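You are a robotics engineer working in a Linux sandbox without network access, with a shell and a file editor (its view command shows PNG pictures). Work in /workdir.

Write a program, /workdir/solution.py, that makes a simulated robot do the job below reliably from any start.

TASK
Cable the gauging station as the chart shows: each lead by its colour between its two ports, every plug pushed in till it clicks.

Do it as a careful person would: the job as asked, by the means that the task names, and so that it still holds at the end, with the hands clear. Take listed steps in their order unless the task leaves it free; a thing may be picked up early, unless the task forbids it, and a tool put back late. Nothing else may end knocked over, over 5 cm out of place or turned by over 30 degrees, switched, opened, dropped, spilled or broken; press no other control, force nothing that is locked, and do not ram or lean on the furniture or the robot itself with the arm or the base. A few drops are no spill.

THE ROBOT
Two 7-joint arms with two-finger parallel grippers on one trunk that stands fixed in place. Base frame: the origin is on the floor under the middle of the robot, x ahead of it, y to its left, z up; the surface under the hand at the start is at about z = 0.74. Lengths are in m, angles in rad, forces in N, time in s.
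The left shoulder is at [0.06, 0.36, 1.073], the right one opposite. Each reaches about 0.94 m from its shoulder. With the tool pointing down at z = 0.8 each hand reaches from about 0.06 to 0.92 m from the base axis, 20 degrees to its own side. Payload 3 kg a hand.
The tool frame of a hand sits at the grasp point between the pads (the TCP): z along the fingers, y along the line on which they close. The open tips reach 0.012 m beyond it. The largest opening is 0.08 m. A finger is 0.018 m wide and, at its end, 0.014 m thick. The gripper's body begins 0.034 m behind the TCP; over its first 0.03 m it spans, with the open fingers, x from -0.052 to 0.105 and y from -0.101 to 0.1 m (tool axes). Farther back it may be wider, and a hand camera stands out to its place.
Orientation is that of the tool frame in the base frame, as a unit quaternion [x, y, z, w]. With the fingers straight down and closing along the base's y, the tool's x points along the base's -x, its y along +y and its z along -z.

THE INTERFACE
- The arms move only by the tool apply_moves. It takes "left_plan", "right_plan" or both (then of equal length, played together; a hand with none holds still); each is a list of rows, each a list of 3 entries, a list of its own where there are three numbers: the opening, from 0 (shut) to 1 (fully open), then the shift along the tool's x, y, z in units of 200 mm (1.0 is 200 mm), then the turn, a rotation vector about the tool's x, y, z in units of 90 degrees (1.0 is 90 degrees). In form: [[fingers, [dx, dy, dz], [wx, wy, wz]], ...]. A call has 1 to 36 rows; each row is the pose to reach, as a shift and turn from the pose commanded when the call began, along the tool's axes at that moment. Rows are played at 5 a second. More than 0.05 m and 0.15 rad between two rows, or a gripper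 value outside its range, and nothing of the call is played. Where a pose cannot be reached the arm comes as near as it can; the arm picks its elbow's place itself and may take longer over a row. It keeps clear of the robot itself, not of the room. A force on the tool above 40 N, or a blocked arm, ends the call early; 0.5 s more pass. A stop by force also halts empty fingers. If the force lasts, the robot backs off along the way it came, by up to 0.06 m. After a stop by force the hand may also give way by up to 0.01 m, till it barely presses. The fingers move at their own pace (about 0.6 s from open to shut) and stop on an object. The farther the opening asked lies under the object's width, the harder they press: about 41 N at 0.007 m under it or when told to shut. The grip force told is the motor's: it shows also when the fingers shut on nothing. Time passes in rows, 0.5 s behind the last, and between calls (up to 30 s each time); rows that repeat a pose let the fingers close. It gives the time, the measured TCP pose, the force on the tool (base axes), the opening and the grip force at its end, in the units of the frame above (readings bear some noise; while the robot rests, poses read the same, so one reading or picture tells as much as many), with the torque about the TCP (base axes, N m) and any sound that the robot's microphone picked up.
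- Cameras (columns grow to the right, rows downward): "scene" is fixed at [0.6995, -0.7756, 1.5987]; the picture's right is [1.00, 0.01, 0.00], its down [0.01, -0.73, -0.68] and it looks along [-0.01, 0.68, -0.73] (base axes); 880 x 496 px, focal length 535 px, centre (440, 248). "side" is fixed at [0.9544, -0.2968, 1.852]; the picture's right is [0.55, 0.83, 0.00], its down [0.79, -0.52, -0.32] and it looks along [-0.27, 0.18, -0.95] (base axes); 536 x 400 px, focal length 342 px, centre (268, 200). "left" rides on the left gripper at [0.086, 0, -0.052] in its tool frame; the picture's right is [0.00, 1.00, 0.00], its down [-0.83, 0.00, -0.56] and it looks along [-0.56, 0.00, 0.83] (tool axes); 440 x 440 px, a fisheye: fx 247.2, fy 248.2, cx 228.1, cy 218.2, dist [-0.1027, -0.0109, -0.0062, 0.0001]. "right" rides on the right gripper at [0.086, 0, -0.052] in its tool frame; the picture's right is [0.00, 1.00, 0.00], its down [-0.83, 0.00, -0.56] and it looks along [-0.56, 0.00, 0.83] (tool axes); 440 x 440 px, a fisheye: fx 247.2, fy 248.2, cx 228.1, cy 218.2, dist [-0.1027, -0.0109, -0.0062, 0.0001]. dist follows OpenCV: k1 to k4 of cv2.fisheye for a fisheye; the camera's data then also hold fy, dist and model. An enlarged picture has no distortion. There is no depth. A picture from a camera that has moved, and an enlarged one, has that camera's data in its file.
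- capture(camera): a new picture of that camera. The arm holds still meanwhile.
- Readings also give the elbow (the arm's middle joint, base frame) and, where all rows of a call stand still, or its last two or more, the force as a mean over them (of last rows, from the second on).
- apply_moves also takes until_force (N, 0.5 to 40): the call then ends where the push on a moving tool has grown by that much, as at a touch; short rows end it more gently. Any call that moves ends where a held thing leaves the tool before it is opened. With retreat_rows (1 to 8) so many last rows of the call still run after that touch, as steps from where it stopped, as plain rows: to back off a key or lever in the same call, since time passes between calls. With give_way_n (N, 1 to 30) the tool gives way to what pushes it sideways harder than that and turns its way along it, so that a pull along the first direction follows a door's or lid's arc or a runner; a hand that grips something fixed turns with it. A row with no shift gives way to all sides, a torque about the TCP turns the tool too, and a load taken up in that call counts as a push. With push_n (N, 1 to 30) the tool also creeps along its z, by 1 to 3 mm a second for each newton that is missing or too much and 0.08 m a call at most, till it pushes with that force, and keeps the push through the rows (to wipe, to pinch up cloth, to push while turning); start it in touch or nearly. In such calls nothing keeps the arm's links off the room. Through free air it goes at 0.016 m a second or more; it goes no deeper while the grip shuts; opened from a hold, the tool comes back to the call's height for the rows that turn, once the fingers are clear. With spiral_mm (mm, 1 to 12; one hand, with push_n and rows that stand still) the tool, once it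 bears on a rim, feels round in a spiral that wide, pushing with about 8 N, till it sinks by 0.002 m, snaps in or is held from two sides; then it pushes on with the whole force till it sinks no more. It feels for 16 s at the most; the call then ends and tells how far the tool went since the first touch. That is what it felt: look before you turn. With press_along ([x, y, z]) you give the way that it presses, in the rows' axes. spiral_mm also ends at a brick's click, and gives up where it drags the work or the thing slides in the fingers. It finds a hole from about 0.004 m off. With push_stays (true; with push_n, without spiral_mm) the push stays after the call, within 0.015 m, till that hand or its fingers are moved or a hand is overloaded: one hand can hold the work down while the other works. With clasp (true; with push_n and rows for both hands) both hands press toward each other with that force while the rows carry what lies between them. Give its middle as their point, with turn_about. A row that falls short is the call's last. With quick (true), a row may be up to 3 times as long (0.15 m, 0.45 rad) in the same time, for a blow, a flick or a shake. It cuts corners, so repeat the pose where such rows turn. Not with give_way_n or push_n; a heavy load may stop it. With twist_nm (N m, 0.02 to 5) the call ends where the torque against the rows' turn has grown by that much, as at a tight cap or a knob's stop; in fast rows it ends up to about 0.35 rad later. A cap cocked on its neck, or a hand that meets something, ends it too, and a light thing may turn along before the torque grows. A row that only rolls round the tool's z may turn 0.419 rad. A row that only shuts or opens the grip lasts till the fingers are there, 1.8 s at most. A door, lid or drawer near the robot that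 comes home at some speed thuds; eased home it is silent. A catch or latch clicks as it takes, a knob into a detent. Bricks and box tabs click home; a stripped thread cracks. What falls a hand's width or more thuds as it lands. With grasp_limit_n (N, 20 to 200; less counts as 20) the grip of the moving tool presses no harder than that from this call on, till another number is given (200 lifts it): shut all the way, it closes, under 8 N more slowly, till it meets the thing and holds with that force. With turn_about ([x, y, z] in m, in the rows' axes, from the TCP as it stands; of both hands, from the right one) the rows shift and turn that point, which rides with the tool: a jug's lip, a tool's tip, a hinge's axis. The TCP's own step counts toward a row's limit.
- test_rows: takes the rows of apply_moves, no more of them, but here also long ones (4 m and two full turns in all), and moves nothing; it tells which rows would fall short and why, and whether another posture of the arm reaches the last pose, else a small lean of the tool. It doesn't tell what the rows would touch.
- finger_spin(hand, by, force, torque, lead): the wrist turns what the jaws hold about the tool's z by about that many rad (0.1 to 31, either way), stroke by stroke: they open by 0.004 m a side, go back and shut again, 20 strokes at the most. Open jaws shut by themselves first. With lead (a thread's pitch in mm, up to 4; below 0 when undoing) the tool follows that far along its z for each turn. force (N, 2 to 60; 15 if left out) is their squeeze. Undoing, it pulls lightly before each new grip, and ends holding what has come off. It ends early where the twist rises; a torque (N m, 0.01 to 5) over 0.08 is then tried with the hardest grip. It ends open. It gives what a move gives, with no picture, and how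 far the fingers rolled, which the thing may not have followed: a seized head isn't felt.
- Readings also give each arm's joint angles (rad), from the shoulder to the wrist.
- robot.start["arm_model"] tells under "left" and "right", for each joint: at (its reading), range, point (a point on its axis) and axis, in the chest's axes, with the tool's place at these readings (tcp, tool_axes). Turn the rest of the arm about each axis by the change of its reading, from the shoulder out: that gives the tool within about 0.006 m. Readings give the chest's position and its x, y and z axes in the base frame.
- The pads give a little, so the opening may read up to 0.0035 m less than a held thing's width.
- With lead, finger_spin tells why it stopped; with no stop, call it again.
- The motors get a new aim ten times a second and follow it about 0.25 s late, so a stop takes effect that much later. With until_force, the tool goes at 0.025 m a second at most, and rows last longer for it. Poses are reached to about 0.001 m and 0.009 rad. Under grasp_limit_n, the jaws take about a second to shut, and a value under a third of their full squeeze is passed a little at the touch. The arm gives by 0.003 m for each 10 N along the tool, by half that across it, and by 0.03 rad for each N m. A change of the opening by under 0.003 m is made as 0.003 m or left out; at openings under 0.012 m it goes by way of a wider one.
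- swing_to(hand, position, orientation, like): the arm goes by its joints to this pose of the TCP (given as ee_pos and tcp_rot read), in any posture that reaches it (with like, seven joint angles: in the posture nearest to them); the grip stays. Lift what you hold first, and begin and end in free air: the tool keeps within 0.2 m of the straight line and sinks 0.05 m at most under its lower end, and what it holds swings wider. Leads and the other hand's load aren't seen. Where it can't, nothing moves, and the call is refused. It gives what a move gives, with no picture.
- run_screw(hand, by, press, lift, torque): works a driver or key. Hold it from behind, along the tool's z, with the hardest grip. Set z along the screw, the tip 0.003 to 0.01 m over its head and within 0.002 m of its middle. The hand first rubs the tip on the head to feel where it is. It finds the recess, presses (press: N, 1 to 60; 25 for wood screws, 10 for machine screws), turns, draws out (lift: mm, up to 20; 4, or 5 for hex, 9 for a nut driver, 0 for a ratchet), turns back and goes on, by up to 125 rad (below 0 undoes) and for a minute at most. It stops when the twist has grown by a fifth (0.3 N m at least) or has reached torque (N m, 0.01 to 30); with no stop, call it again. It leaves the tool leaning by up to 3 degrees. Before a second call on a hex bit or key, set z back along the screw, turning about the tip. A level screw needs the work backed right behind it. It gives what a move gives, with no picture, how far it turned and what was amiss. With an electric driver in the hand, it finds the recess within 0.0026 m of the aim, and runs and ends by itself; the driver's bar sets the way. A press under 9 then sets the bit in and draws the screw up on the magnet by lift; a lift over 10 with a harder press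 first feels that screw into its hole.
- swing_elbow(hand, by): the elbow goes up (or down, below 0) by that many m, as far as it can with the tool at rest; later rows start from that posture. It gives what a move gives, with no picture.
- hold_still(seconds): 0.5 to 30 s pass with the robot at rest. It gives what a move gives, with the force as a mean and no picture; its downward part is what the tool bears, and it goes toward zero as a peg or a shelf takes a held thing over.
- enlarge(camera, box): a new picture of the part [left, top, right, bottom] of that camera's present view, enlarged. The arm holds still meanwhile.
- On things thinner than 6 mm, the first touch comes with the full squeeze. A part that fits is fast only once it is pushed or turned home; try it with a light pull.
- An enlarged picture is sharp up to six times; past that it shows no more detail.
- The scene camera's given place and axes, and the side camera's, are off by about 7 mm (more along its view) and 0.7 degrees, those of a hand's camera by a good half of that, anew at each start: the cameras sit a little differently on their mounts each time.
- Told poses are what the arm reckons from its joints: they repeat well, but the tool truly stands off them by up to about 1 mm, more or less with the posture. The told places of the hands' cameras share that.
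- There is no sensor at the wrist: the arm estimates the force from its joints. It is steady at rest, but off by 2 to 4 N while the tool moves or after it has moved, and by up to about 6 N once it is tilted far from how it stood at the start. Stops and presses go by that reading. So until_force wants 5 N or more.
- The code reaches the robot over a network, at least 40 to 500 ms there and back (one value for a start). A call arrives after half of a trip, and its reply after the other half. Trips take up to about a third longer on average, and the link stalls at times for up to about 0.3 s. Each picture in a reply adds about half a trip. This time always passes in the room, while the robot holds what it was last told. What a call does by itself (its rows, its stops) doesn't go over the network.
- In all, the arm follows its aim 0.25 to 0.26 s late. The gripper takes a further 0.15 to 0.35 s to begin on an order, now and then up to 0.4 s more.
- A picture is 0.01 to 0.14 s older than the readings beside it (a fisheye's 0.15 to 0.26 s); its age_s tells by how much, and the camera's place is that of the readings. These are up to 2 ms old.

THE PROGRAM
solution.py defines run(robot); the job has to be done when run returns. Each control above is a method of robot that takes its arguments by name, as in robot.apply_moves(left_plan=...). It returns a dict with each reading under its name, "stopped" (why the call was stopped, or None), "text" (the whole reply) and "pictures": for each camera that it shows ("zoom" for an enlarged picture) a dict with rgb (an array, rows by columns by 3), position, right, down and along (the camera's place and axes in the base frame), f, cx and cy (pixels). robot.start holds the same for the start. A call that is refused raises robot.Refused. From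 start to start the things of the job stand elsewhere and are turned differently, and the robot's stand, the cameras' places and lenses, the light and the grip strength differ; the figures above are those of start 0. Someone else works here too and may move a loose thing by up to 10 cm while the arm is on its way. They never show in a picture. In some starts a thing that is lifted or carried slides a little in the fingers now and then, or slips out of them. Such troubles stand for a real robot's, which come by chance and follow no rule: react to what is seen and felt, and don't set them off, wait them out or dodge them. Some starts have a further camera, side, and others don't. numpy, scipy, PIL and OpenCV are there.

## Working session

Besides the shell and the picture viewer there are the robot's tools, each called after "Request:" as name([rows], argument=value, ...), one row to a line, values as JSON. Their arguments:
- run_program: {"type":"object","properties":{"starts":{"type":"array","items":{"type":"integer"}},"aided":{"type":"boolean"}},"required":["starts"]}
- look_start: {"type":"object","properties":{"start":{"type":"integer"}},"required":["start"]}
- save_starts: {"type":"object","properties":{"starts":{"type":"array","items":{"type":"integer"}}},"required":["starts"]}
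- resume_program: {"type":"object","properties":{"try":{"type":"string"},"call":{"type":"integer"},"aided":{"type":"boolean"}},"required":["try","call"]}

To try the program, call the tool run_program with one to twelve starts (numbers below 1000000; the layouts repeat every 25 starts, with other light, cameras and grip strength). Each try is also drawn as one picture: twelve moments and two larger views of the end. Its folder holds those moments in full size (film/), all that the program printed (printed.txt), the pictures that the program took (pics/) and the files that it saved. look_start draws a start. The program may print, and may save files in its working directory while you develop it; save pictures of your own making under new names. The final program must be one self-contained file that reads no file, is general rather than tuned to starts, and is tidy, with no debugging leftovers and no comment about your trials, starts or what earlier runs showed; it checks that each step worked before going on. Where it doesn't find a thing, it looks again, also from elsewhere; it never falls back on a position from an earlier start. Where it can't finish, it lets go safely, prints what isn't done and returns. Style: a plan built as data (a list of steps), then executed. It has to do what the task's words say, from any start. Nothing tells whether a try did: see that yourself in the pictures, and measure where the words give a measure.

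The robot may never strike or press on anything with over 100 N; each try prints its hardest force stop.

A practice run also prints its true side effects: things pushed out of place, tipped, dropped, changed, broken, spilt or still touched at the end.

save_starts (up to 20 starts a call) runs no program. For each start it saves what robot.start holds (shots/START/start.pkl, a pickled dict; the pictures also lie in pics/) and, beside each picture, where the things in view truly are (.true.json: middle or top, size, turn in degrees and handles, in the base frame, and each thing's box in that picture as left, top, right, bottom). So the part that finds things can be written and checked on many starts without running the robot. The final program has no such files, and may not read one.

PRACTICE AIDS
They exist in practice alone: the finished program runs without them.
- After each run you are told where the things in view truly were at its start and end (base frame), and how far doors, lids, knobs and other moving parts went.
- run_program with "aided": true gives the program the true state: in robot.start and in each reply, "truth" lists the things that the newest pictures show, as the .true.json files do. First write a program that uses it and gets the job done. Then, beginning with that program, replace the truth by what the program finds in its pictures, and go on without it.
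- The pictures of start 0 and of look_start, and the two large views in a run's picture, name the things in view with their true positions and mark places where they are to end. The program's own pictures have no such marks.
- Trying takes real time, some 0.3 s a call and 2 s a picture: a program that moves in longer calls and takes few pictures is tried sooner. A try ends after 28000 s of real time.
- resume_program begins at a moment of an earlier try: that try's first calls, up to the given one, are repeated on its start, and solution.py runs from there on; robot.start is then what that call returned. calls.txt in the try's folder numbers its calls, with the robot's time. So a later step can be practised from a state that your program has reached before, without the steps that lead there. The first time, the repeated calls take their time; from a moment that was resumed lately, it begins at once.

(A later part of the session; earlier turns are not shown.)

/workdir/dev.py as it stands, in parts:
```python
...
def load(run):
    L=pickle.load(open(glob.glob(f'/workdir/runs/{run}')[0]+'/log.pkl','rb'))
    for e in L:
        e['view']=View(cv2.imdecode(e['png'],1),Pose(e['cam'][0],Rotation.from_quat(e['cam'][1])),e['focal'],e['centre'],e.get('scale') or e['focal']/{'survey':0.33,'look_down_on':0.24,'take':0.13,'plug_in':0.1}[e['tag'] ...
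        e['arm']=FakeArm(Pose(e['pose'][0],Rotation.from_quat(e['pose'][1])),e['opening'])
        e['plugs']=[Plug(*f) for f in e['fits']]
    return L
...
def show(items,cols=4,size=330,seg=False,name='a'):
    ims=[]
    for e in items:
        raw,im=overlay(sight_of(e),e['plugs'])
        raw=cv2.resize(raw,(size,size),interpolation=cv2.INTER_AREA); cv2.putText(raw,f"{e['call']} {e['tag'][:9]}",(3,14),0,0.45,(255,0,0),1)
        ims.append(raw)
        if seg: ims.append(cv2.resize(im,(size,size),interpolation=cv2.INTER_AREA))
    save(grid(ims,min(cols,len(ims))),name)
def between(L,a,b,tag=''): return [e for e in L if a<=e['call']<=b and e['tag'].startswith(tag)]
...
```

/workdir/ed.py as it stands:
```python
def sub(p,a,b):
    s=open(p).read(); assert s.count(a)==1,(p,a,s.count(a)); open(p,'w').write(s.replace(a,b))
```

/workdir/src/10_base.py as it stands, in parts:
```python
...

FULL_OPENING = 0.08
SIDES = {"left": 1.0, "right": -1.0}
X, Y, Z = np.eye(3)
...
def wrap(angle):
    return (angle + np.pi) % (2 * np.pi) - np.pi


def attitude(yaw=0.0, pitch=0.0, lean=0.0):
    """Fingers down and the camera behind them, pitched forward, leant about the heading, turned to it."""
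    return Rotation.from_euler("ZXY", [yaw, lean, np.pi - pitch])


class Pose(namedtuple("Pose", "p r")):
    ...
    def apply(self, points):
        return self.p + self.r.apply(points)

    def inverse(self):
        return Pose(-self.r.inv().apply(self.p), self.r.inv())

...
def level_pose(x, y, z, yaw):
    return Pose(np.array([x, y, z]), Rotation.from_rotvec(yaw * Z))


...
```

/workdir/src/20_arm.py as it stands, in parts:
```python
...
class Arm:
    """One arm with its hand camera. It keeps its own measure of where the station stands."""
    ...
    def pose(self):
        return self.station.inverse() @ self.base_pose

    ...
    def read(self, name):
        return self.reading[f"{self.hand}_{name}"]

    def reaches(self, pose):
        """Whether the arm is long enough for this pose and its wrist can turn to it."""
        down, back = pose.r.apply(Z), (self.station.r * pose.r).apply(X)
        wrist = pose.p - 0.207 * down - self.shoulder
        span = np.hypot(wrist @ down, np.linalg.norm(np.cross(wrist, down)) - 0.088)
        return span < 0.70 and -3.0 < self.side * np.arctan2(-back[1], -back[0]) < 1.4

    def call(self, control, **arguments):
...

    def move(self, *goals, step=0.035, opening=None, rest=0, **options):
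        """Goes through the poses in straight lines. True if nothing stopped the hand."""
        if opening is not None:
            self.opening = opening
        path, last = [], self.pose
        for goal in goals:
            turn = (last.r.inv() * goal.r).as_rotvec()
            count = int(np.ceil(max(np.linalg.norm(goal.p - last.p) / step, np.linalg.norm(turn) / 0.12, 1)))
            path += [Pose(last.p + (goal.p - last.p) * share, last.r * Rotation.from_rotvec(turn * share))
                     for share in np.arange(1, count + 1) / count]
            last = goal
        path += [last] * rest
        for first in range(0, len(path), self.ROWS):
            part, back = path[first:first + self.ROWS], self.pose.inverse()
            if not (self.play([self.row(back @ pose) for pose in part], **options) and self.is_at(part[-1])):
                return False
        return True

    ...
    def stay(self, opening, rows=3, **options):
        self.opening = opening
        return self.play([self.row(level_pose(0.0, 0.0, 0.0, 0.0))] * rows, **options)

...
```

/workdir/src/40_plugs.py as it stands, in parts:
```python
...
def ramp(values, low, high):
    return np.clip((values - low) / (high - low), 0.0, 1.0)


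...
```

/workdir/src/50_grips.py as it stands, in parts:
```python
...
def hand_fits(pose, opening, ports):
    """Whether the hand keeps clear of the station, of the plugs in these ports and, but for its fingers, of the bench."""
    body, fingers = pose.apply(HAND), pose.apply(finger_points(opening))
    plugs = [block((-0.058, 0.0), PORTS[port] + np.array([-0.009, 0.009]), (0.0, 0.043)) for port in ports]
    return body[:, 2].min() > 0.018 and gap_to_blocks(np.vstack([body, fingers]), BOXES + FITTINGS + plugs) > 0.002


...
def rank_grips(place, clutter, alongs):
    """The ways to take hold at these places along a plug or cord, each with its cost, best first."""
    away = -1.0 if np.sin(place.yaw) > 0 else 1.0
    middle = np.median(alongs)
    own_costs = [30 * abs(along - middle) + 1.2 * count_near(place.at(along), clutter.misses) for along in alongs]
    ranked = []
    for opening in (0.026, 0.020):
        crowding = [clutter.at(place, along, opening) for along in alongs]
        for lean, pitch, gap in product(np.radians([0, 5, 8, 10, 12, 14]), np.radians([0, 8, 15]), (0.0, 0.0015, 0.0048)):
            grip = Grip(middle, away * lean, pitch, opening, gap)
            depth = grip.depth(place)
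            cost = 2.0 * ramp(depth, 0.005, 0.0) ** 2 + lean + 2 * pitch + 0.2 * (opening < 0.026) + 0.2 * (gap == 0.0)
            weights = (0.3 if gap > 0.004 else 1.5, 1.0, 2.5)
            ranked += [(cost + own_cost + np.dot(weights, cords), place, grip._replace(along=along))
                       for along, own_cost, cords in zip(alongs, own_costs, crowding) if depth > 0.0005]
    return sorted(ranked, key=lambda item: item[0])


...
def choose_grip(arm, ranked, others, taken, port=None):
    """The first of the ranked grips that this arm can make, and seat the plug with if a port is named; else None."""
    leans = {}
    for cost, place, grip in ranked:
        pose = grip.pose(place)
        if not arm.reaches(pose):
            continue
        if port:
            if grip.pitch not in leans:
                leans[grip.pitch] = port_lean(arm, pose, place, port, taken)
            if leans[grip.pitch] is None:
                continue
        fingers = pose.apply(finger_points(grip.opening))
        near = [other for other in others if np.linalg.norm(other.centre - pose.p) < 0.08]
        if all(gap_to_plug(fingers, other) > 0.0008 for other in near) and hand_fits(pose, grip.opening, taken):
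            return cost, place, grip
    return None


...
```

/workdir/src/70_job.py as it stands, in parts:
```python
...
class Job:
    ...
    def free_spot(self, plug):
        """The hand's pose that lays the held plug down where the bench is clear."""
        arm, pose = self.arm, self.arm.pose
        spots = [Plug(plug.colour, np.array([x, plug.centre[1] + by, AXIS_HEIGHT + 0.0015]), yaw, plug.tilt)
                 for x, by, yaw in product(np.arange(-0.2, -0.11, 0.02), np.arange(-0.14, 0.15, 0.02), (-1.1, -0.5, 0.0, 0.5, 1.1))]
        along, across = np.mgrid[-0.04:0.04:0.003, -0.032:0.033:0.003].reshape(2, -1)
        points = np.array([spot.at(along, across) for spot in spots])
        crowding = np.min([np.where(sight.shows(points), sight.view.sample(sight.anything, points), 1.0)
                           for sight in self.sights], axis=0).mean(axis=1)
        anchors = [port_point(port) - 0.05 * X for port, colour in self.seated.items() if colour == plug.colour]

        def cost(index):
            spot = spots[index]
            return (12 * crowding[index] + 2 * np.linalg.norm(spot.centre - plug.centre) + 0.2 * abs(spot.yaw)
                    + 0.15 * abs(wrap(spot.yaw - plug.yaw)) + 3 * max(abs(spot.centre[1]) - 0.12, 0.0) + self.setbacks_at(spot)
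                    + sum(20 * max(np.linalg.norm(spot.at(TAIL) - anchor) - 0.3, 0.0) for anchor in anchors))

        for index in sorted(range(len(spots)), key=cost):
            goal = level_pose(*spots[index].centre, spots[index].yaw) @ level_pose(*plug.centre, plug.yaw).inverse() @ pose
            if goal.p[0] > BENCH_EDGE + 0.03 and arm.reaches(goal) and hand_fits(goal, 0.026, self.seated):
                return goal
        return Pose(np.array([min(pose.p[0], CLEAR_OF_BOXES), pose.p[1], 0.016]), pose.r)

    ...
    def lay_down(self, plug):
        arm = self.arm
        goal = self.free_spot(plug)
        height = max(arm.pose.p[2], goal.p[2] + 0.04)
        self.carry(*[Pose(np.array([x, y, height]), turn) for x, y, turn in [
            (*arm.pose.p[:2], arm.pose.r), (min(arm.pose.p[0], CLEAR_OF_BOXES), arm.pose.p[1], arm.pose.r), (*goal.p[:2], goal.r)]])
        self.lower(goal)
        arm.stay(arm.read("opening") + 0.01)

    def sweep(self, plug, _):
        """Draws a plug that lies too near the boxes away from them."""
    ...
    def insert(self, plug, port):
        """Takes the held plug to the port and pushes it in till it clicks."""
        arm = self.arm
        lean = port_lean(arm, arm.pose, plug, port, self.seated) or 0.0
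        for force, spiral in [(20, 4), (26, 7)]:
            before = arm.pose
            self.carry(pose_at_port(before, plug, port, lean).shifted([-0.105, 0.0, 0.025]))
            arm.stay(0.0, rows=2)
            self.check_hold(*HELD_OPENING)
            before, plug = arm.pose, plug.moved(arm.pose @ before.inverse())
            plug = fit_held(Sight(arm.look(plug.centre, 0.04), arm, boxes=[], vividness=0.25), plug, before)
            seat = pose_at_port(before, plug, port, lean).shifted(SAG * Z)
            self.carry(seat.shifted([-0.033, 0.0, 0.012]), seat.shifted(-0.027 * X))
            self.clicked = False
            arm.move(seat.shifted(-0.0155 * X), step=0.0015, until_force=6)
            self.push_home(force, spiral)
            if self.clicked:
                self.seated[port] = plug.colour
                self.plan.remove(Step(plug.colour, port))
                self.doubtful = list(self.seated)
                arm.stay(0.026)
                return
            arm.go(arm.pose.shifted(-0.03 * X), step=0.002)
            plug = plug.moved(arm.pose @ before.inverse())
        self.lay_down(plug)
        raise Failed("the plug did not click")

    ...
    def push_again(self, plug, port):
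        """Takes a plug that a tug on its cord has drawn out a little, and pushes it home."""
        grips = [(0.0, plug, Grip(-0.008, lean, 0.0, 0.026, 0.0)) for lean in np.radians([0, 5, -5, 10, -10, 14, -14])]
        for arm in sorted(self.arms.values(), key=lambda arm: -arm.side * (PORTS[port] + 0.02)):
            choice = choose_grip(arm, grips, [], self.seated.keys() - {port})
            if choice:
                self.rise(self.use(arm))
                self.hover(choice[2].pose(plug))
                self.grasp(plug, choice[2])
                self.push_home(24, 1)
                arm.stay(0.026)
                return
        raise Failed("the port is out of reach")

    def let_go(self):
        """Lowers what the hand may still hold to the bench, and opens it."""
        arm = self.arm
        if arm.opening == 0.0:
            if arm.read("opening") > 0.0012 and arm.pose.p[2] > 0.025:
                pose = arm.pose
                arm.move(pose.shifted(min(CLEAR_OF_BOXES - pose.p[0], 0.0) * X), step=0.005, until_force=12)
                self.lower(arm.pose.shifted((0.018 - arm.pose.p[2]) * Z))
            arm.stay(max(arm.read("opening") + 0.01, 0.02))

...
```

View /workdir/runs/019_start22/film.png

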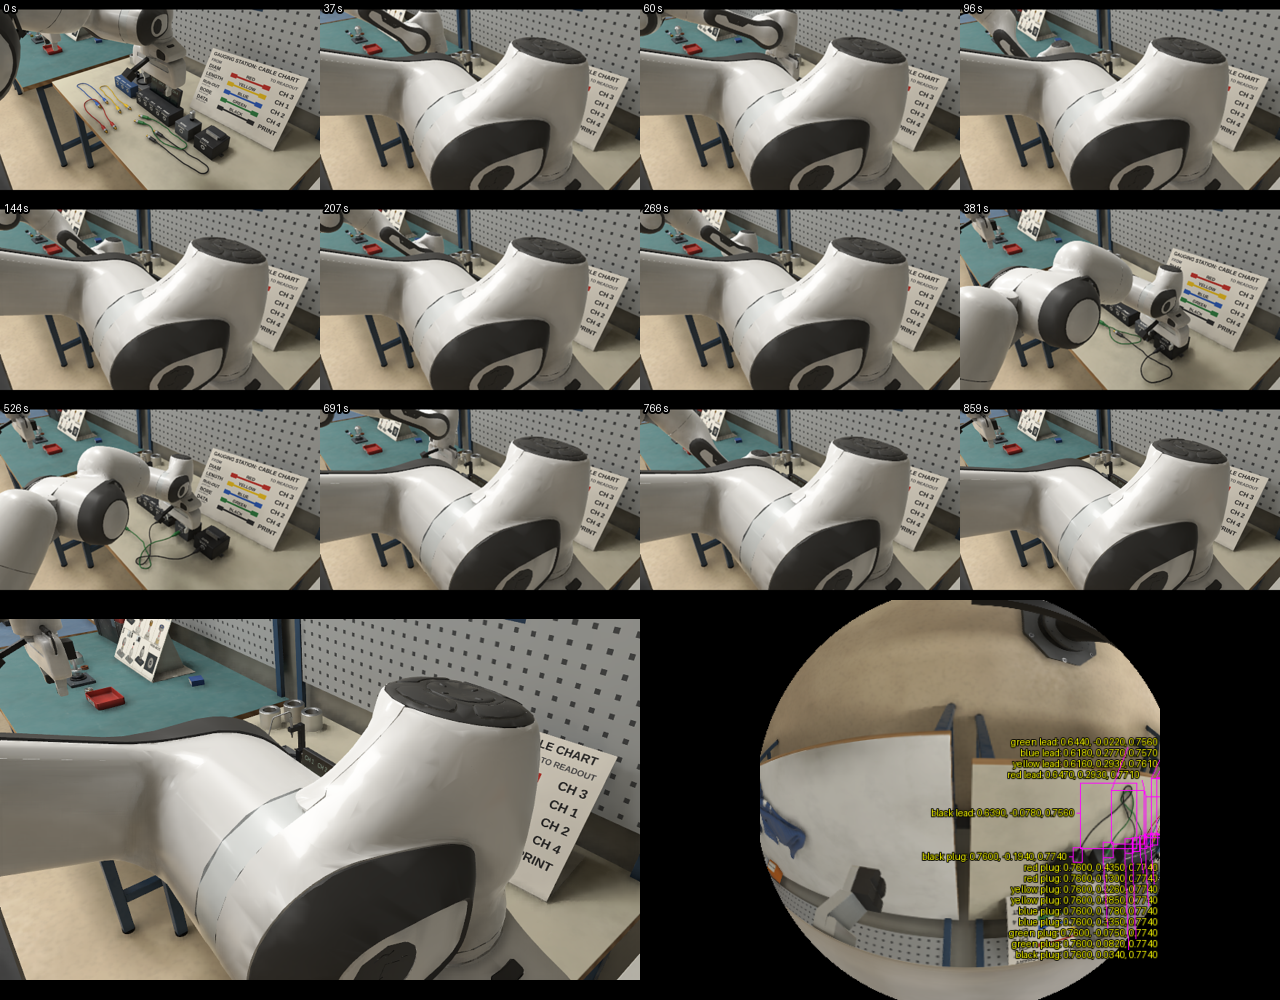

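```bash
cd /workdir && awk '$1>=283 && $1<=330' runs/019_start20/trace.txt | cut -c1-150; echo; awk '$1>=311' runs/019_start23/trace.txt | grep -v seat | cut -c1-150; cat > t7.py <<E
from dev import *
L=load('019_start20'); show(between(L,268,335)[:12],cols=4,size=320)
E
python t7.py
```

```text
283 PICK shift  left red[-75.9 94.8 7.2] y-47 t0.0 c4.8 loose 2/2 views 1 t 603
285   fit1 red[-76.1 95.9 7.2] y-48 t0.0 agree [0.68 0.76] err[1.9 -2.0 -1.5] tilt 87
287   grip s0 lean0 pitch0 op26 gap0.0 depth2.2 [-148.3 149.8 2.2]
291   off [0.3 -0.4 1.0] op 3.2
291   draw_out 0.05
292   spot [-208.3 34.5 13.6]
304    !  heard: thud F [-0. -1.  1.]
309 PICK plug_in CH 3 left red[-103.7 96.8 7.2] y-47 t0.0 c1.4 loose 2/2 views 5 t 658
311   fit1 red[-105.1 98.0 7.2] y-47 t0.0 agree [0.98 0.84] err[1.9 -1.9 -1.5] tilt 87
314   fit2 red[-105.5 97.9 8.3] y-46 t-2.1 agree [0.96 0.71] err[1.5 -2.0 -0.3] tilt 87
314   grip s-11 lean0 pitch0 op20 gap1.5 depth6.9 
318   off [-0.4 0.2 0.1] op 13.8
322   held d [-2.4 -1.9 1.5] tip [-2.5 -1.8 0.5] t-1.4 agree [0.98 0.75] err[0.1 -1.9 1.2] tilt 90
325    ! row 3: sank went: [0.0081, 0.0001, 0.0006] heard: snap F [-1. -1.  0.]

311 PICK shift  left red[-85.5 147.8 7.2] y-79 t0.0 c5.3 loose 1/1 views 1 t 685
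313   fit1 red[-85.1 148.4 7.2] y-79 t0.0 agree [0.66 0.9 ] err[0.9 -0.5 0.0] tilt 90
315   grip s0 lean0 pitch15 op26 gap1.5 depth4.2 [-79.7 119.9 7.2]
319   off [0.5 0.0 -0.4] op 7.8
319   draw_out 0.05
319   spot [-131.0 48.4 16.8]
320    ! row 12: touch  F [ 2.  0. -1.]
320   FAILED in carry the left hand was held up op 7.8 [-84.8 119.9 56.7]
320 NOTE Trying again: the left hand was held up.
329 PICK shift  left red[-118.1 162.6 7.2] y-103 t0.0 c3.9 loose 1/1 views 1 t 726
331   fit1 red[-118.0 162.5 7.2] y-103 t0.0 agree [0.77 0.77] err[1.1 -0.4 0.0] tilt 90
333   grip s0 lean0 pitch0 op20 gap4.8 depth2.4 [-120.9 149.8 7.2]
337   off [0.8 0.0 1.1] op 13.9
337   draw_out 0.05
338   spot [-147.0 53.6 18.3]
347 PICK plug_in CH 3 left red[-154.0 47.1 7.2] y-55 t0.0 c0.0 loose 1/1 views 1 t 768
349   fit1 red[-154.7 48.0 7.2] y-55 t0.0 agree [0.97 0.85] err[1.4 -1.0 0.0] tilt 90
352   fit2 red[-154.9 48.2 7.6] y-54 t-1.3 agree [0.98 0.83] err[1.2 -0.8 0.4] tilt 90
352   grip s-5 lean0 pitch0 op26 gap1.5 depth6.0 
356   off [-0.4 -0.1 0.5] op 14.1
360   held d [-0.9 -1.0 1.0] tip [-0.9 -1.0 1.2] t0.3 agree [0.99 0.91] err[0.9 -0.8 0.7] tilt 91
363    ! row 3: sank went: [0.0082, 0.0, 0.0006] heard: snap F [-2.  1.  0.]
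377 PUSH_AGAIN CH 1 yellow[-22.1 95.1 34.1] y0 t0.0
380   grip s-8 lean0 pitch0 op26 gap0.0 depth7.0 
384   off [0.4 0.3 -0.4] op 14.3
385    !  went: [0.0022, 0.0004, 0.001] F [-7.  6.  1.]
```

View /workdir/v/a.png

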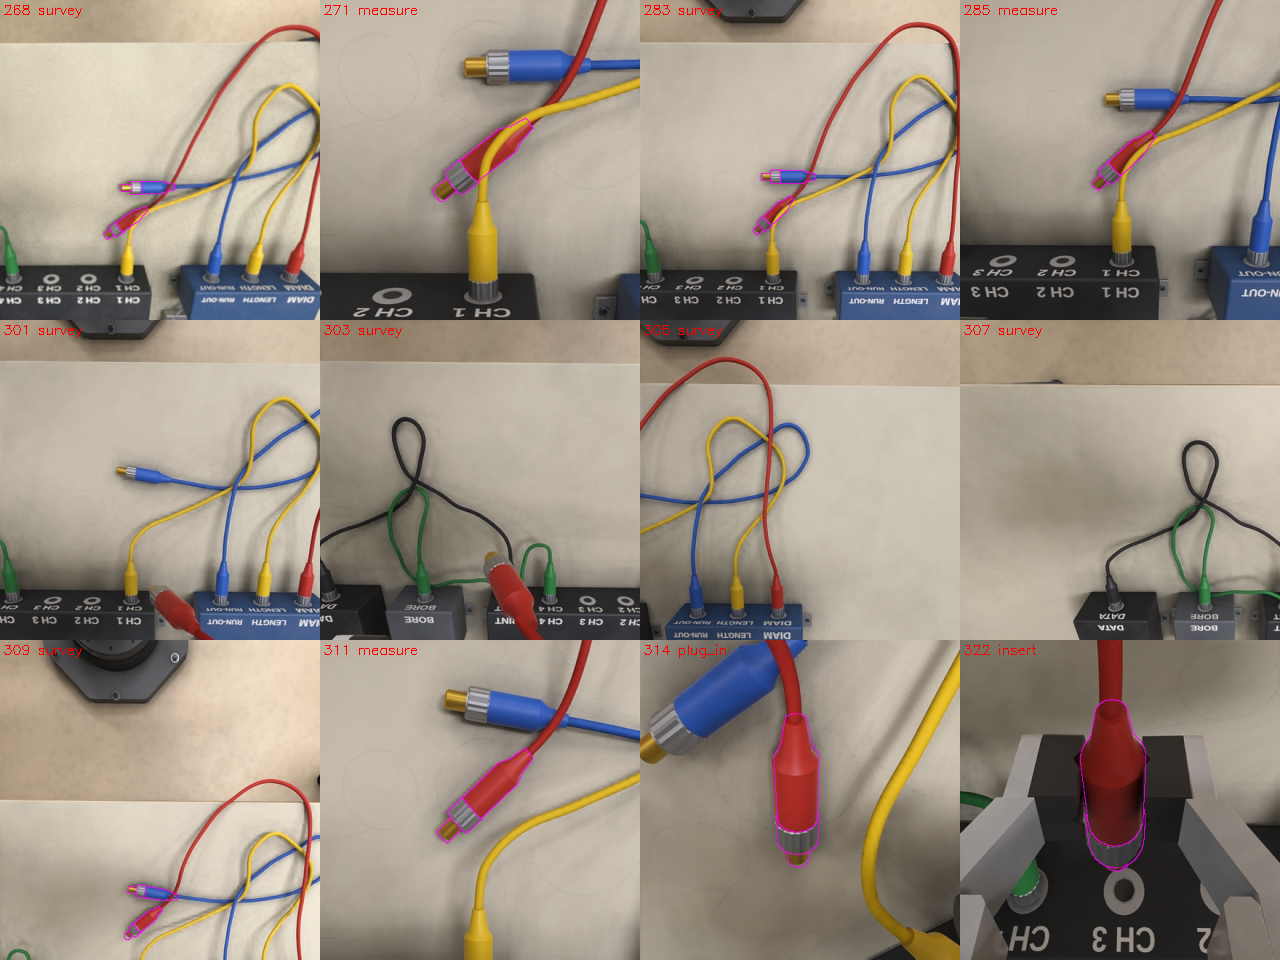

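```bash
cd /workdir && cat > t7.py <<E
from dev import *
L=load('018_start3'); S=between(L,60,200); print([(e['call'],e['tag']) for e in S]); show(S[:8],cols=4,size=300)
E
python t7.py; tail -5 runs/018_start3/trace.txt
```

```text
[(69, 'survey'), (71, 'measure'), (86, 'survey'), (88, 'measure'), (104, 'survey'), (106, 'measure')]
106   fit1 blue[-243.2 92.0 7.2] y139 t0.0 agree [0.96 0.74] err[-2.3 2.9 -1.4] tilt 90
108   grip s0 lean0 pitch0 op26 gap1.5 depth5.7 [-240.2 89.4 7.2]
112   off [0.2 0.2 0.3] op 13.9
112   draw_out 0.05
112   spot [-203.5 10.4 15.0]
```

View /workdir/v/a.png

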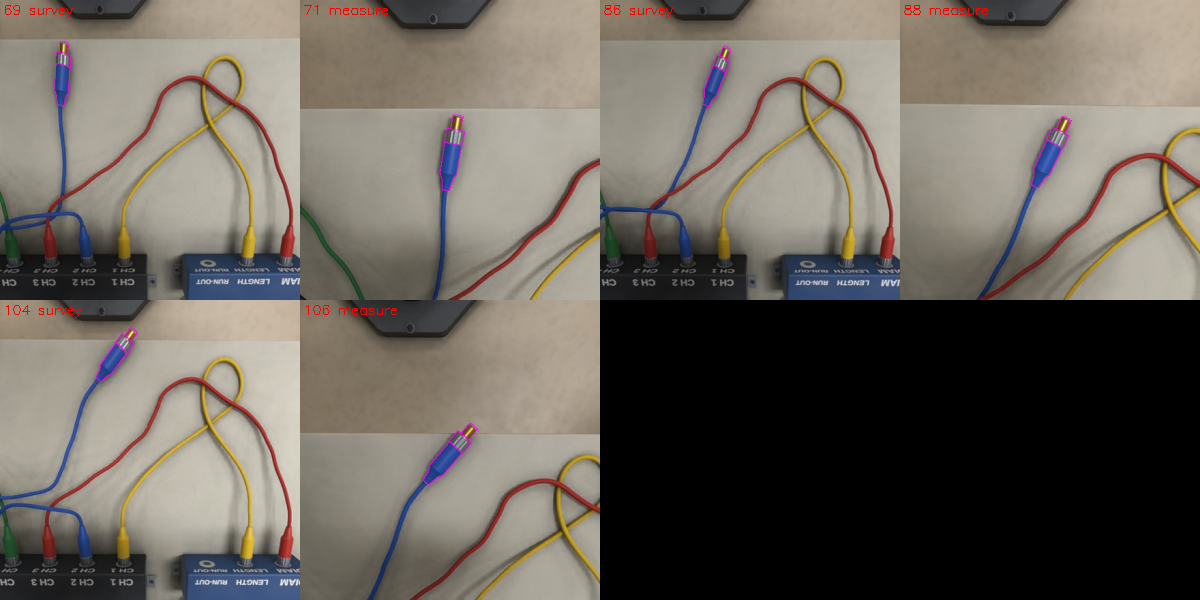

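```bash
cd /workdir && python - <<E
import pickle,numpy as np
st=pickle.load(open('shots/0/start.pkl','rb'))
m=st['arm_model']
for h in ('left','right'):
    print(h, m[h].keys() if isinstance(m[h],dict) else type(m[h]))
    js=m[h]['joints'] if isinstance(m[h],dict) and 'joints' in m[h] else m[h]
    for j in js: print('  ',j)
E
cat a.py | head -30
```

```text
left dict_keys(['at', 'range', 'point', 'axis', 'slides', 'tcp', 'tool_axes'])
   at
   range
   point
   axis
   slides
   tcp
   tool_axes
right dict_keys(['at', 'range', 'point', 'axis', 'slides', 'tcp', 'tool_axes'])
   at
   range
   point
   axis
   slides
   tcp
   tool_axes
from dev import *
import time
ims=[]
for s in range(3):
    d=f'runs/008_start{s}'; V,cal=collected(d); log,_=pickle.load(open(d+'/log.pkl','rb')); T=truth(s)
    for h in V:
        st=Pose(cal[h][0],Rotation.from_rotvec(cal[h][1])); L=[l for l in log if l[0]==h]
        for k in (6,7,8):
            t=time.time()
            S=Sight(V[h][k],FakeArm(st.inverse()@Pose(L[k][2],Rotation.from_quat(L[k][3])),0.08))
            F=[f for c in COLOURS for f in spot_plugs(S,c)]; out=''
            for sc,p in F:
                P=st.apply(p.centre); tt=min([t for t in T if t['name'].startswith(p.colour)],key=lambda t:np.linalg.norm(P-t['centre']))
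                out+=f" {p.colour[:3]} {sc:.2f} {np.linalg.norm((P-tt['centre'])[:2])*1000:.1f}mm {(np.degrees(p.yaw)-tt['yaw']+45)%90-45:.0f}|"
            print(s,h[0],k,f'{time.time()-t:.1f}s',out)
            if k<8 and s>0: ims+=overlay(S,[p for _,p in F])
save(grid(ims,4,(400,400)))
```

```bash
cd /workdir && python - <<E
import pickle,numpy as np
np.set_printoptions(precision=3,suppress=True,linewidth=160)
st=pickle.load(open('shots/0/start.pkl','rb'))
m=st['arm_model']
for h in ('left','right'):
    for k,v in m[h].items(): print(h,k,np.round(np.array(v,float),3).tolist())
E
```

```text
left at [-0.009, -0.279, 0.081, 2.285, 0.024, 1.134, 0.058]
left range [[-2.862, 2.862], [-1.728, 1.728], [-2.862, 2.862], [0.105, 3.037], [-2.862, 2.862], [-0.576, 3.124], [-3.648, 2.077]]
left point [[0.06, 0.36, 0.0], [0.06, 0.36, 0.0], [-0.027, 0.359, 0.304], [0.052, 0.353, 0.326], [0.434, 0.329, 0.239], [0.434, 0.329, 0.239], [0.522, 0.324, 0.132]]
left axis [[0.0, 0.0, -1.0], [-0.01, 1.0, 0.0], [0.275, 0.003, -0.961], [0.068, 0.997, 0.022], [-0.905, 0.052, 0.422], [0.058, 0.998, 0.0], [-0.001, -0.0, 1.0]]
left slides [0.0, 0.0, 0.0, 0.0, 0.0, 0.0, 0.0]
left tcp [0.522, 0.324, 0.032]
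left tool_axes [[-1.0, 0.0, -0.001], [0.0, 1.0, 0.0], [0.001, 0.0, -1.0]]
right at [0.344, -0.021, 0.095, 2.015, 0.002, 1.149, 0.438]
right range [[-2.862, 2.862], [-1.728, 1.728], [-2.862, 2.862], [0.105, 3.037], [-2.862, 2.862], [-0.576, 3.124], [-3.648, 2.077]]
right point [[0.06, -0.36, 0.0], [0.06, -0.36, 0.0], [0.054, -0.362, 0.316], [0.128, -0.327, 0.318], [0.476, -0.164, 0.235], [0.476, -0.164, 0.235], [0.556, -0.126, 0.128]]
right axis [[0.0, 0.0, 1.0], [-0.338, 0.941, 0.0], [-0.02, -0.007, 1.0], [-0.426, 0.905, -0.002], [0.826, 0.388, -0.41], [-0.425, 0.905, -0.0], [-0.001, -0.001, -1.0]]
right slides [0.0, 0.0, 0.0, 0.0, 0.0, 0.0, 0.0]
right tcp [0.555, -0.126, 0.028]
right tool_axes [[-1.0, -0.001, 0.001], [-0.001, 1.0, -0.001], [-0.001, -0.001, -1.0]]
```

```bash
cd /workdir && python - <<'E'
from ed import sub
sub('src/20_arm.py','''        down, back = pose.r.apply(Z), (self.station.r * pose.r).apply(X)
        wrist = pose.p - 0.207 * down - self.shoulder
        span = np.hypot(wrist @ down, np.linalg.norm(np.cross(wrist, down)) - 0.088)
        return span < 0.70 and -3.0 < self.side * np.arctan2(-back[1], -back[0]) < 1.4
''','''        down = pose.r.apply(Z)
        wrist = pose.p - 0.207 * down - self.shoulder
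        span = np.hypot(wrist @ down, np.linalg.norm(np.cross(wrist, down)) - 0.088)
        return span < 0.70 and abs(self.twist(pose)) < 2.72

    def twist(self, pose):
        """How far the wrist is turned to the left of the middle of its range."""
        ahead, out = pose.r.apply(-X), pose.p - self.shoulder
        return wrap(np.arctan2(ahead[1], ahead[0]) - np.arctan2(out[1], out[0]) + self.side * np.pi / 4)
''')
sub('src/20_arm.py','''        for goal in goals:
            turn = (last.r.inv() * goal.r).as_rotvec()
            count = int(np.ceil(max(np.linalg.norm(goal.p - last.p) / step, np.linalg.norm(turn) / 0.12, 1)))
            path += [Pose(last.p + (goal.p - last.p) * share, last.r * Rotation.from_rotvec(turn * share))
                     for share in np.arange(1, count + 1) / count]
            last = goal
''','''        for goal in goals:
            path += self.poses_between(last, goal, step)
            last = goal
''')
sub('src/20_arm.py','''    def move(self,''','''    def poses_between(self, start, goal, step):
        """Poses on the straight line to the goal, turning the way round that the wrist allows."""
        spin = (self.twist(goal) - self.twist(start)) * Z
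        rest = (goal.r * start.r.inv() * Rotation.from_rotvec(-spin)).as_rotvec()
        turn = np.linalg.norm(spin + rest)
        count = int(np.ceil(max(np.linalg.norm(goal.p - start.p) / step, turn / 0.12, 1)))
        return [Pose(start.p + share * (goal.p - start.p),
                     Rotation.from_rotvec(share * rest) * Rotation.from_rotvec(share * spin) * start.r)
                for share in np.arange(1, count + 1) / count]

    def move(self,''')
E
cat src/10_base.py src/15_shapes.py src/20_arm.py > solution.py; cat >> solution.py <<'E'

def run(robot):
    arms={h:Arm(robot,h,lambda s:None) for h in SIDES}
    for a in arms.values(): a.station=level_pose(0.78,0.03,0.74,0)
    for h in ('left','right'):
        a=arms[h]; o=arms['right' if h=='left' else 'left']
        o.move(o.station.inverse()@Pose(np.array([0.42,o.side*0.5,1.08]),attitude()))
        for x,y in [(-0.22,0.0),(-0.12,-0.12),(-0.2,0.3)]:
            for tw in (0,-2.72,2.72):
                p=np.array([x,a.side*y,0.06]); out=p-a.shoulder
                yaw=a.side*tw+np.arctan2(out[1],out[0])-a.side*np.pi/4
                g=Pose(p,attitude(yaw))
                try: ok=a.move(g,rest=2)
                except Failed as e: ok=str(e)[:200]
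                m=a.pose.inverse()@g
                print(h,x,y,tw,'yaw',round(np.degrees(yaw)),ok,'miss',round(1000*np.linalg.norm(m.p),1),round(m.r.magnitude(),3),'q7+.785',round(a.read('joint angles')[6]+0.785,2),'elbow',np.round(a.read('elbow'),2),a.reading['stopped'])
E
```

```text
(no output)
```

Request:
run_program(starts=[0], aided=true)

```text
start 0: the program ran to its end; ended at 136 s after 26 calls; force stops 0; side effects: none; picture: runs/020_start0/film.png
truly, at the start (base frame, m): red lead middle [0.627, 0.198, 0.743]; red plug middle [0.579, 0.06, 0.747], turned 22.0 degrees; red plug middle [0.617, 0.079, 0.747], turned 24.0 degrees; yellow lead middle [0.711, 0.324, 0.743]; yellow plug middle [0.694, 0.174, 0.747], turned -1.0 degrees; yellow plug middle [0.736, 0.175, 0.747], turned -1.0 degrees; blue lead middle [0.551, 0.351, 0.743]; blue plug middle [0.565, 0.2, 0.747], turned 11.0 degrees; blue plug middle [0.606, 0.21, 0.747], turned 9.0 degrees; green lead middle [0.579, -0.189, 0.743]; green plug middle [0.564, -0.038, 0.747], turned -5.0 degrees; green plug middle [0.606, -0.04, 0.747], turned -5.0 degrees; black lead middle [0.696, -0.242, 0.743]; black plug middle [0.695, -0.09, 0.747], turned -10.0 degrees; black plug middle [0.737, -0.096, 0.747], turned -10.0 degrees
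truly, at the end (base frame, m): red lead middle [0.627, 0.198, 0.743]; red plug middle [0.579, 0.06, 0.747], turned 22.0 degrees; red plug middle [0.617, 0.079, 0.747], turned 24.0 degrees; yellow lead middle [0.711, 0.324, 0.743]; yellow plug middle [0.694, 0.174, 0.747], turned -1.0 degrees; yellow plug middle [0.736, 0.175, 0.747], turned -1.0 degrees; blue lead middle [0.551, 0.351, 0.743]; blue plug middle [0.565, 0.2, 0.747], turned 11.0 degrees; blue plug middle [0.606, 0.21, 0.747], turned 9.0 degrees; green lead middle [0.579, -0.189, 0.743]; green plug middle [0.564, -0.038, 0.747], turned -5.0 degrees; green plug middle [0.606, -0.04, 0.747], turned -5.0 degrees; black lead middle [0.696, -0.242, 0.743]; black plug middle [0.695, -0.09, 0.747], turned -10.0 degrees; black plug middle [0.737, -0.096, 0.747], turned -10.0 degrees
left -0.22 0.0 0 yaw -78 True miss 0.5 0.003 q7+.785 0.19 elbow [0.29 0.27 1.29] None
left -0.22 0.0 -2.72 yaw -234 True miss 0.2 0.004 q7+.785 -2.22 elbow [0.33 0.34 1.26] None
left -0.22 0.0 2.72 yaw 77 True miss 0.7 0.008 q7+.785 2.55 elbow [0.24 0.19 1.29] None
left -0.12 -0.12 0 yaw -82 True miss 1.2 0.008 q7+.785 0.14 elbow [0.33 0.21 1.18] None
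left -0.12 -0.12 -2.72 yaw -238 True miss 0.8 0.004 q7+.785 -2.4 elbow [0.36 0.25 1.15] None
left -0.12 -0.12 2.72 yaw 74 True miss 0.2 0.004 q7+.785 2.62 elbow [0.29 0.15 1.18] None
left -0.2 0.3 0 yaw -48 True miss 1.2 0.006 q7+.785 0.1 elbow [0.26 0.37 1.33] None
left -0.2 0.3 -2.72 yaw -204 True miss 0.8 0.007 q7+.785 -2.24 elbow [0.27 0.45 1.31] None
left -0.2 0.3 2.72 yaw 108 True miss 1.1 0.003 q7+.785 2.45 elbow [0.26 0.29 1.32] None
right -0.22 0.0 0 yaw 83 True miss 2.3 0.004 q7+.785 0.05 elbow [ 0.27 -0.21  1.27] None
right -0.22 0.0 -2.72 yaw 239 True miss 1.0 0.003 q7+.785 -2.34 elbow [ 0.32 -0.28  1.25] None
right -0.22 0.0 2.72 yaw -73 True miss 0.3 0.008 q7+.785 2.42 elbow [ 0.21 -0.14  1.26] None
right -0.12 -0.12 0 yaw 85 True miss 0.6 0.007 q7+.785 0.04 elbow [ 0.31 -0.16  1.12] None
right -0.12 -0.12 -2.72 yaw 241 True miss 0.3 0.003 q7+.785 -2.55 elbow [ 0.33 -0.18  1.11] None
right -0.12 -0.12 2.72 yaw -70 True miss 0.2 0.002 q7+.785 2.6 elbow [ 0.29 -0.13  1.11] None
right -0.2 0.3 0 yaw 55 True miss 1.2 0.003 q7+.785 0.01 elbow [ 0.26 -0.33  1.33] None
right -0.2 0.3 -2.72 yaw 211 True miss 0.4 0.005 q7+.785 -2.34 elbow [ 0.28 -0.41  1.31] None
right -0.2 0.3 2.72 yaw -101 True miss 0.8 0.006 q7+.785 2.35 elbow [ 0.25 -0.25  1.31] None
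```

```bash
cd /workdir && sed -i 's/for tw in (0,-2.72,2.72):/for tw in (0,-2.98,2.98):/; s/\[(-0.22,0.0),(-0.12,-0.12),(-0.2,0.3)\]/[(-0.22,0.1),(-0.06,-0.05),(-0.07,0.3)]/' solution.py
```

```text
(no output)
```

Request:
run_program(starts=[0], aided=true)

```text
start 0: the program ran to its end; ended at 144 s after 26 calls; force stops 0; side effects: none; picture: runs/021_start0/film.png
truly, at the start (base frame, m): red lead middle [0.627, 0.198, 0.743]; red plug middle [0.579, 0.06, 0.747], turned 22.0 degrees; red plug middle [0.617, 0.079, 0.747], turned 24.0 degrees; yellow lead middle [0.711, 0.324, 0.743]; yellow plug middle [0.694, 0.174, 0.747], turned -1.0 degrees; yellow plug middle [0.736, 0.175, 0.747], turned -1.0 degrees; blue lead middle [0.551, 0.351, 0.743]; blue plug middle [0.565, 0.2, 0.747], turned 11.0 degrees; blue plug middle [0.606, 0.21, 0.747], turned 9.0 degrees; green lead middle [0.579, -0.189, 0.743]; green plug middle [0.564, -0.038, 0.747], turned -5.0 degrees; green plug middle [0.606, -0.04, 0.747], turned -5.0 degrees; black lead middle [0.696, -0.242, 0.743]; black plug middle [0.695, -0.09, 0.747], turned -10.0 degrees; black plug middle [0.737, -0.096, 0.747], turned -10.0 degrees
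truly, at the end (base frame, m): red lead middle [0.627, 0.198, 0.743]; red plug middle [0.579, 0.06, 0.747], turned 22.0 degrees; red plug middle [0.617, 0.079, 0.747], turned 24.0 degrees; yellow lead middle [0.711, 0.324, 0.743]; yellow plug middle [0.694, 0.174, 0.747], turned -1.0 degrees; yellow plug middle [0.736, 0.175, 0.747], turned -1.0 degrees; blue lead middle [0.551, 0.351, 0.743]; blue plug middle [0.565, 0.2, 0.747], turned 11.0 degrees; blue plug middle [0.606, 0.21, 0.747], turned 9.0 degrees; green lead middle [0.579, -0.189, 0.743]; green plug middle [0.564, -0.038, 0.747], turned -5.0 degrees; green plug middle [0.606, -0.04, 0.747], turned -5.0 degrees; black lead middle [0.696, -0.242, 0.743]; black plug middle [0.695, -0.09, 0.747], turned -10.0 degrees; black plug middle [0.737, -0.096, 0.747], turned -10.0 degrees; cable chart middle [1.041, -0.268, 0.873], turned -74.0 degrees
left -0.22 0.1 0 yaw -70 True miss 0.5 0.003 q7+.785 0.15 elbow [0.27 0.3  1.31] None
left -0.22 0.1 -2.98 yaw -240 True miss 0.9 0.006 q7+.785 -2.44 elbow [0.31 0.39 1.28] None
left -0.22 0.1 2.98 yaw 101 True miss 0.7 0.004 q7+.785 2.73 elbow [0.24 0.22 1.31] None
left -0.06 -0.05 0 yaw -75 True miss 1.0 0.005 q7+.785 0.12 elbow [0.35 0.23 1.16] None
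left -0.06 -0.05 -2.98 yaw -246 True miss 0.8 0.005 q7+.785 -2.69 elbow [0.37 0.27 1.14] None
left -0.06 -0.05 2.98 yaw 96 True miss 0.9 0.005 q7+.785 2.85 elbow [0.32 0.18 1.16] None
left -0.07 0.3 0 yaw -48 True miss 1.6 0.007 q7+.785 0.1 elbow [0.32 0.37 1.26] None
left -0.07 0.3 -2.98 yaw -218 True miss 0.1 0.004 q7+.785 -2.55 elbow [0.32 0.47 1.23] None
left -0.07 0.3 2.98 yaw 123 True miss 0.7 0.007 q7+.785 2.7 elbow [0.32 0.28 1.25] None
right -0.22 0.1 0 yaw 75 True miss 2.2 0.009 q7+.785 0.01 elbow [ 0.26 -0.24  1.3 ] None
right -0.22 0.1 -2.98 yaw 246 True miss 0.8 0.006 q7+.785 -2.58 elbow [ 0.31 -0.33  1.28] None
right -0.22 0.1 2.98 yaw -96 True miss 0.8 0.002 q7+.785 2.58 elbow [ 0.21 -0.16  1.29] None
right -0.06 -0.05 0 yaw 79 True miss 0.7 0.005 q7+.785 0.02 elbow [ 0.33 -0.18  1.11] None
right -0.06 -0.05 -2.98 yaw 249 True miss 0.1 0.007 q7+.785 -2.83 elbow [ 0.35 -0.21  1.1 ] None
right -0.06 -0.05 2.98 yaw -92 True miss 1.1 0.008 q7+.785 2.86 elbow [ 0.32 -0.16  1.1 ] None
right -0.07 0.3 0 yaw 53 True miss 1.5 0.009 q7+.785 0.02 elbow [ 0.33 -0.33  1.26] None
right -0.07 0.3 -2.98 yaw 224 True miss 0.5 0.003 q7+.785 -2.61 elbow [ 0.34 -0.42  1.24] None
right -0.07 0.3 2.98 yaw -118 True miss 0.6 0.008 q7+.785 2.64 elbow [ 0.31 -0.23  1.24] None
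```

```bash
cd /workdir && python - <<'E'
from ed import sub
sub('src/20_arm.py','abs(self.twist(pose)) < 2.72','abs(self.twist(pose)) < 2.85')
sub('src/50_grips.py','''            return cost, place, grip
''','''            return cost + ramp(abs(arm.twist(pose)), 2.0, 2.8), place, grip
''')
sub('src/10_base.py','FULL_OPENING = 0.08\n','FULL_OPENING, CLEAR_OPENING = 0.08, 0.026\n')
sub('src/70_job.py','''        arm.stay(arm.read("opening") + 0.01)

    def sweep''','''        arm.stay(CLEAR_OPENING)

    def sweep''')
sub('src/70_job.py','arm.stay(max(arm.read("opening") + 0.01, 0.02))','arm.stay(max(arm.read("opening") + 0.01, CLEAR_OPENING))')
import re
for f in ('src/50_grips.py','src/70_job.py'):
    s=open(f).read()
    s=s.replace('hand_fits(goal, 0.026,','hand_fits(goal, CLEAR_OPENING,').replace('arm.stay(0.026)','arm.stay(CLEAR_OPENING)').replace('lean, 0.0, 0.026, 0.0)','lean, 0.0, CLEAR_OPENING, 0.0)').replace('in (0.026, 0.020)','in (CLEAR_OPENING, 0.020)').replace('(opening < 0.026)','(opening < CLEAR_OPENING)')
    open(f,'w').write(s)
E
grep -n "0\.026" src/*.py; python mkresume.py 018_start3 67
```

```text
src/10_base.py:24:FULL_OPENING, CLEAR_OPENING = 0.08, 0.026
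src/15_shapes.py:55:                  np.vstack([slab(0.008, FINGER_THICKNESS, -0.006), slab(0.018, 0.026, -0.024)]),
src/15_shapes.py:56:                  np.vstack([slab(0.012, 0.026, -0.024), slab(0.012, 0.026, -0.037)])]
src/50_grips.py:5:                  for x, z in [(0.018, -0.0375), (0.022, -0.05), (0.026, -0.064), (0.031, -0.1)]]
dict_keys(['DIAM', 'DATA', 'BORE', 'PRINT', 'CH 4', 'CH 3', 'LENGTH', 'CH 2', 'CH 1'])
```

```bash
cd /workdir && sed -n '345,356p' runs/018_start3/calls.txt | cut -c1-150; wc -l runs/018_start3/calls.txt; head -3 runs/018_start3/calls.txt | cut -c1-150
```

```text
345 753.1 s apply_moves
346 754.1 s apply_moves
347 757.5 s apply_moves
348 760.5 s apply_moves
349 762.0 s apply_moves
350 764.5 s apply_moves
351 766.2 s apply_moves
352 767.8 s apply_moves
353 771.2 s apply_moves
354 771.3 s enlarge
355 774.2 s apply_moves
356 774.3 s enlarge
405 runs/018_start3/calls.txt
1 2.2 s apply_moves
2 3.8 s apply_moves
3 3.9 s enlarge
```

Request:
resume_program(try="018_start3", call=352, aided=true)

```text
start 3: the program ran to its end; ended at 1242 s after 213 calls; force stops 0; side effects: none; picture: runs/022_start3/film.png
truly, at the start (base frame, m): red lead middle [0.632, 0.209, 0.747]; red plug middle [0.637, 0.056, 0.747], turned 22.0 degrees; red plug middle [0.675, 0.074, 0.747], turned 21.0 degrees; yellow lead middle [0.746, 0.361, 0.744]; yellow plug middle [0.704, 0.222, 0.747], turned -21.0 degrees; yellow plug middle [0.744, 0.209, 0.747], turned -23.0 degrees; blue lead middle [0.664, 0.278, 0.743]; blue plug middle [0.573, 0.158, 0.747], turned -33.0 degrees; blue plug middle [0.609, 0.138, 0.747], turned -37.0 degrees; green lead middle [0.585, -0.231, 0.743]; green plug middle [0.584, -0.08, 0.747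], turned -10.0 degrees; green plug middle [0.626, -0.085, 0.747], turned -10.0 degrees; black lead middle [0.75, -0.164, 0.743]; black plug middle [0.698, -0.034, 0.747], turned 29.0 degrees; black plug middle [0.734, -0.012, 0.747], turned 29.0 degrees
truly, at the end (base frame, m): red lead middle [0.641, 0.2, 0.756]; red plug middle [0.76, 0.031, 0.774], turned -87.0 degrees; red plug middle [0.76, 0.335, 0.774], turned 9.0 degrees; yellow lead middle [0.632, 0.224, 0.753]; yellow plug middle [0.76, 0.285, 0.774], turned -87.0 degrees; yellow plug middle [0.76, 0.126, 0.774], turned 85.0 degrees; blue lead middle [0.715, 0.101, 0.778]; blue plug middle [0.76, 0.235, 0.774], turned -90.0 degrees; blue plug middle [0.759, 0.078, 0.774], turned 94.0 degrees; green lead middle [0.626, -0.096, 0.754]; green plug middle [0.76, -0.175, 0.774], turned 152.0 degrees; green plug middle [0.76, -0.018, 0.774], turned 150.0 degrees; black lead middle [0.719, -0.221, 0.751]; black plug middle [0.76, -0.295, 0.774], turned -90.0 degrees; black plug middle [0.76, -0.066, 0.774], turned 16.0 degrees
Not done: connecting the leads, as too many tries have failed.
Not checked: whether the plugs in DIAM, DATA, BORE, PRINT, CH 4, CH 3, LENGTH, CH 2, CH 1, RUN-OUT are still fully home.
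seated 10 calls 210 real 161
```

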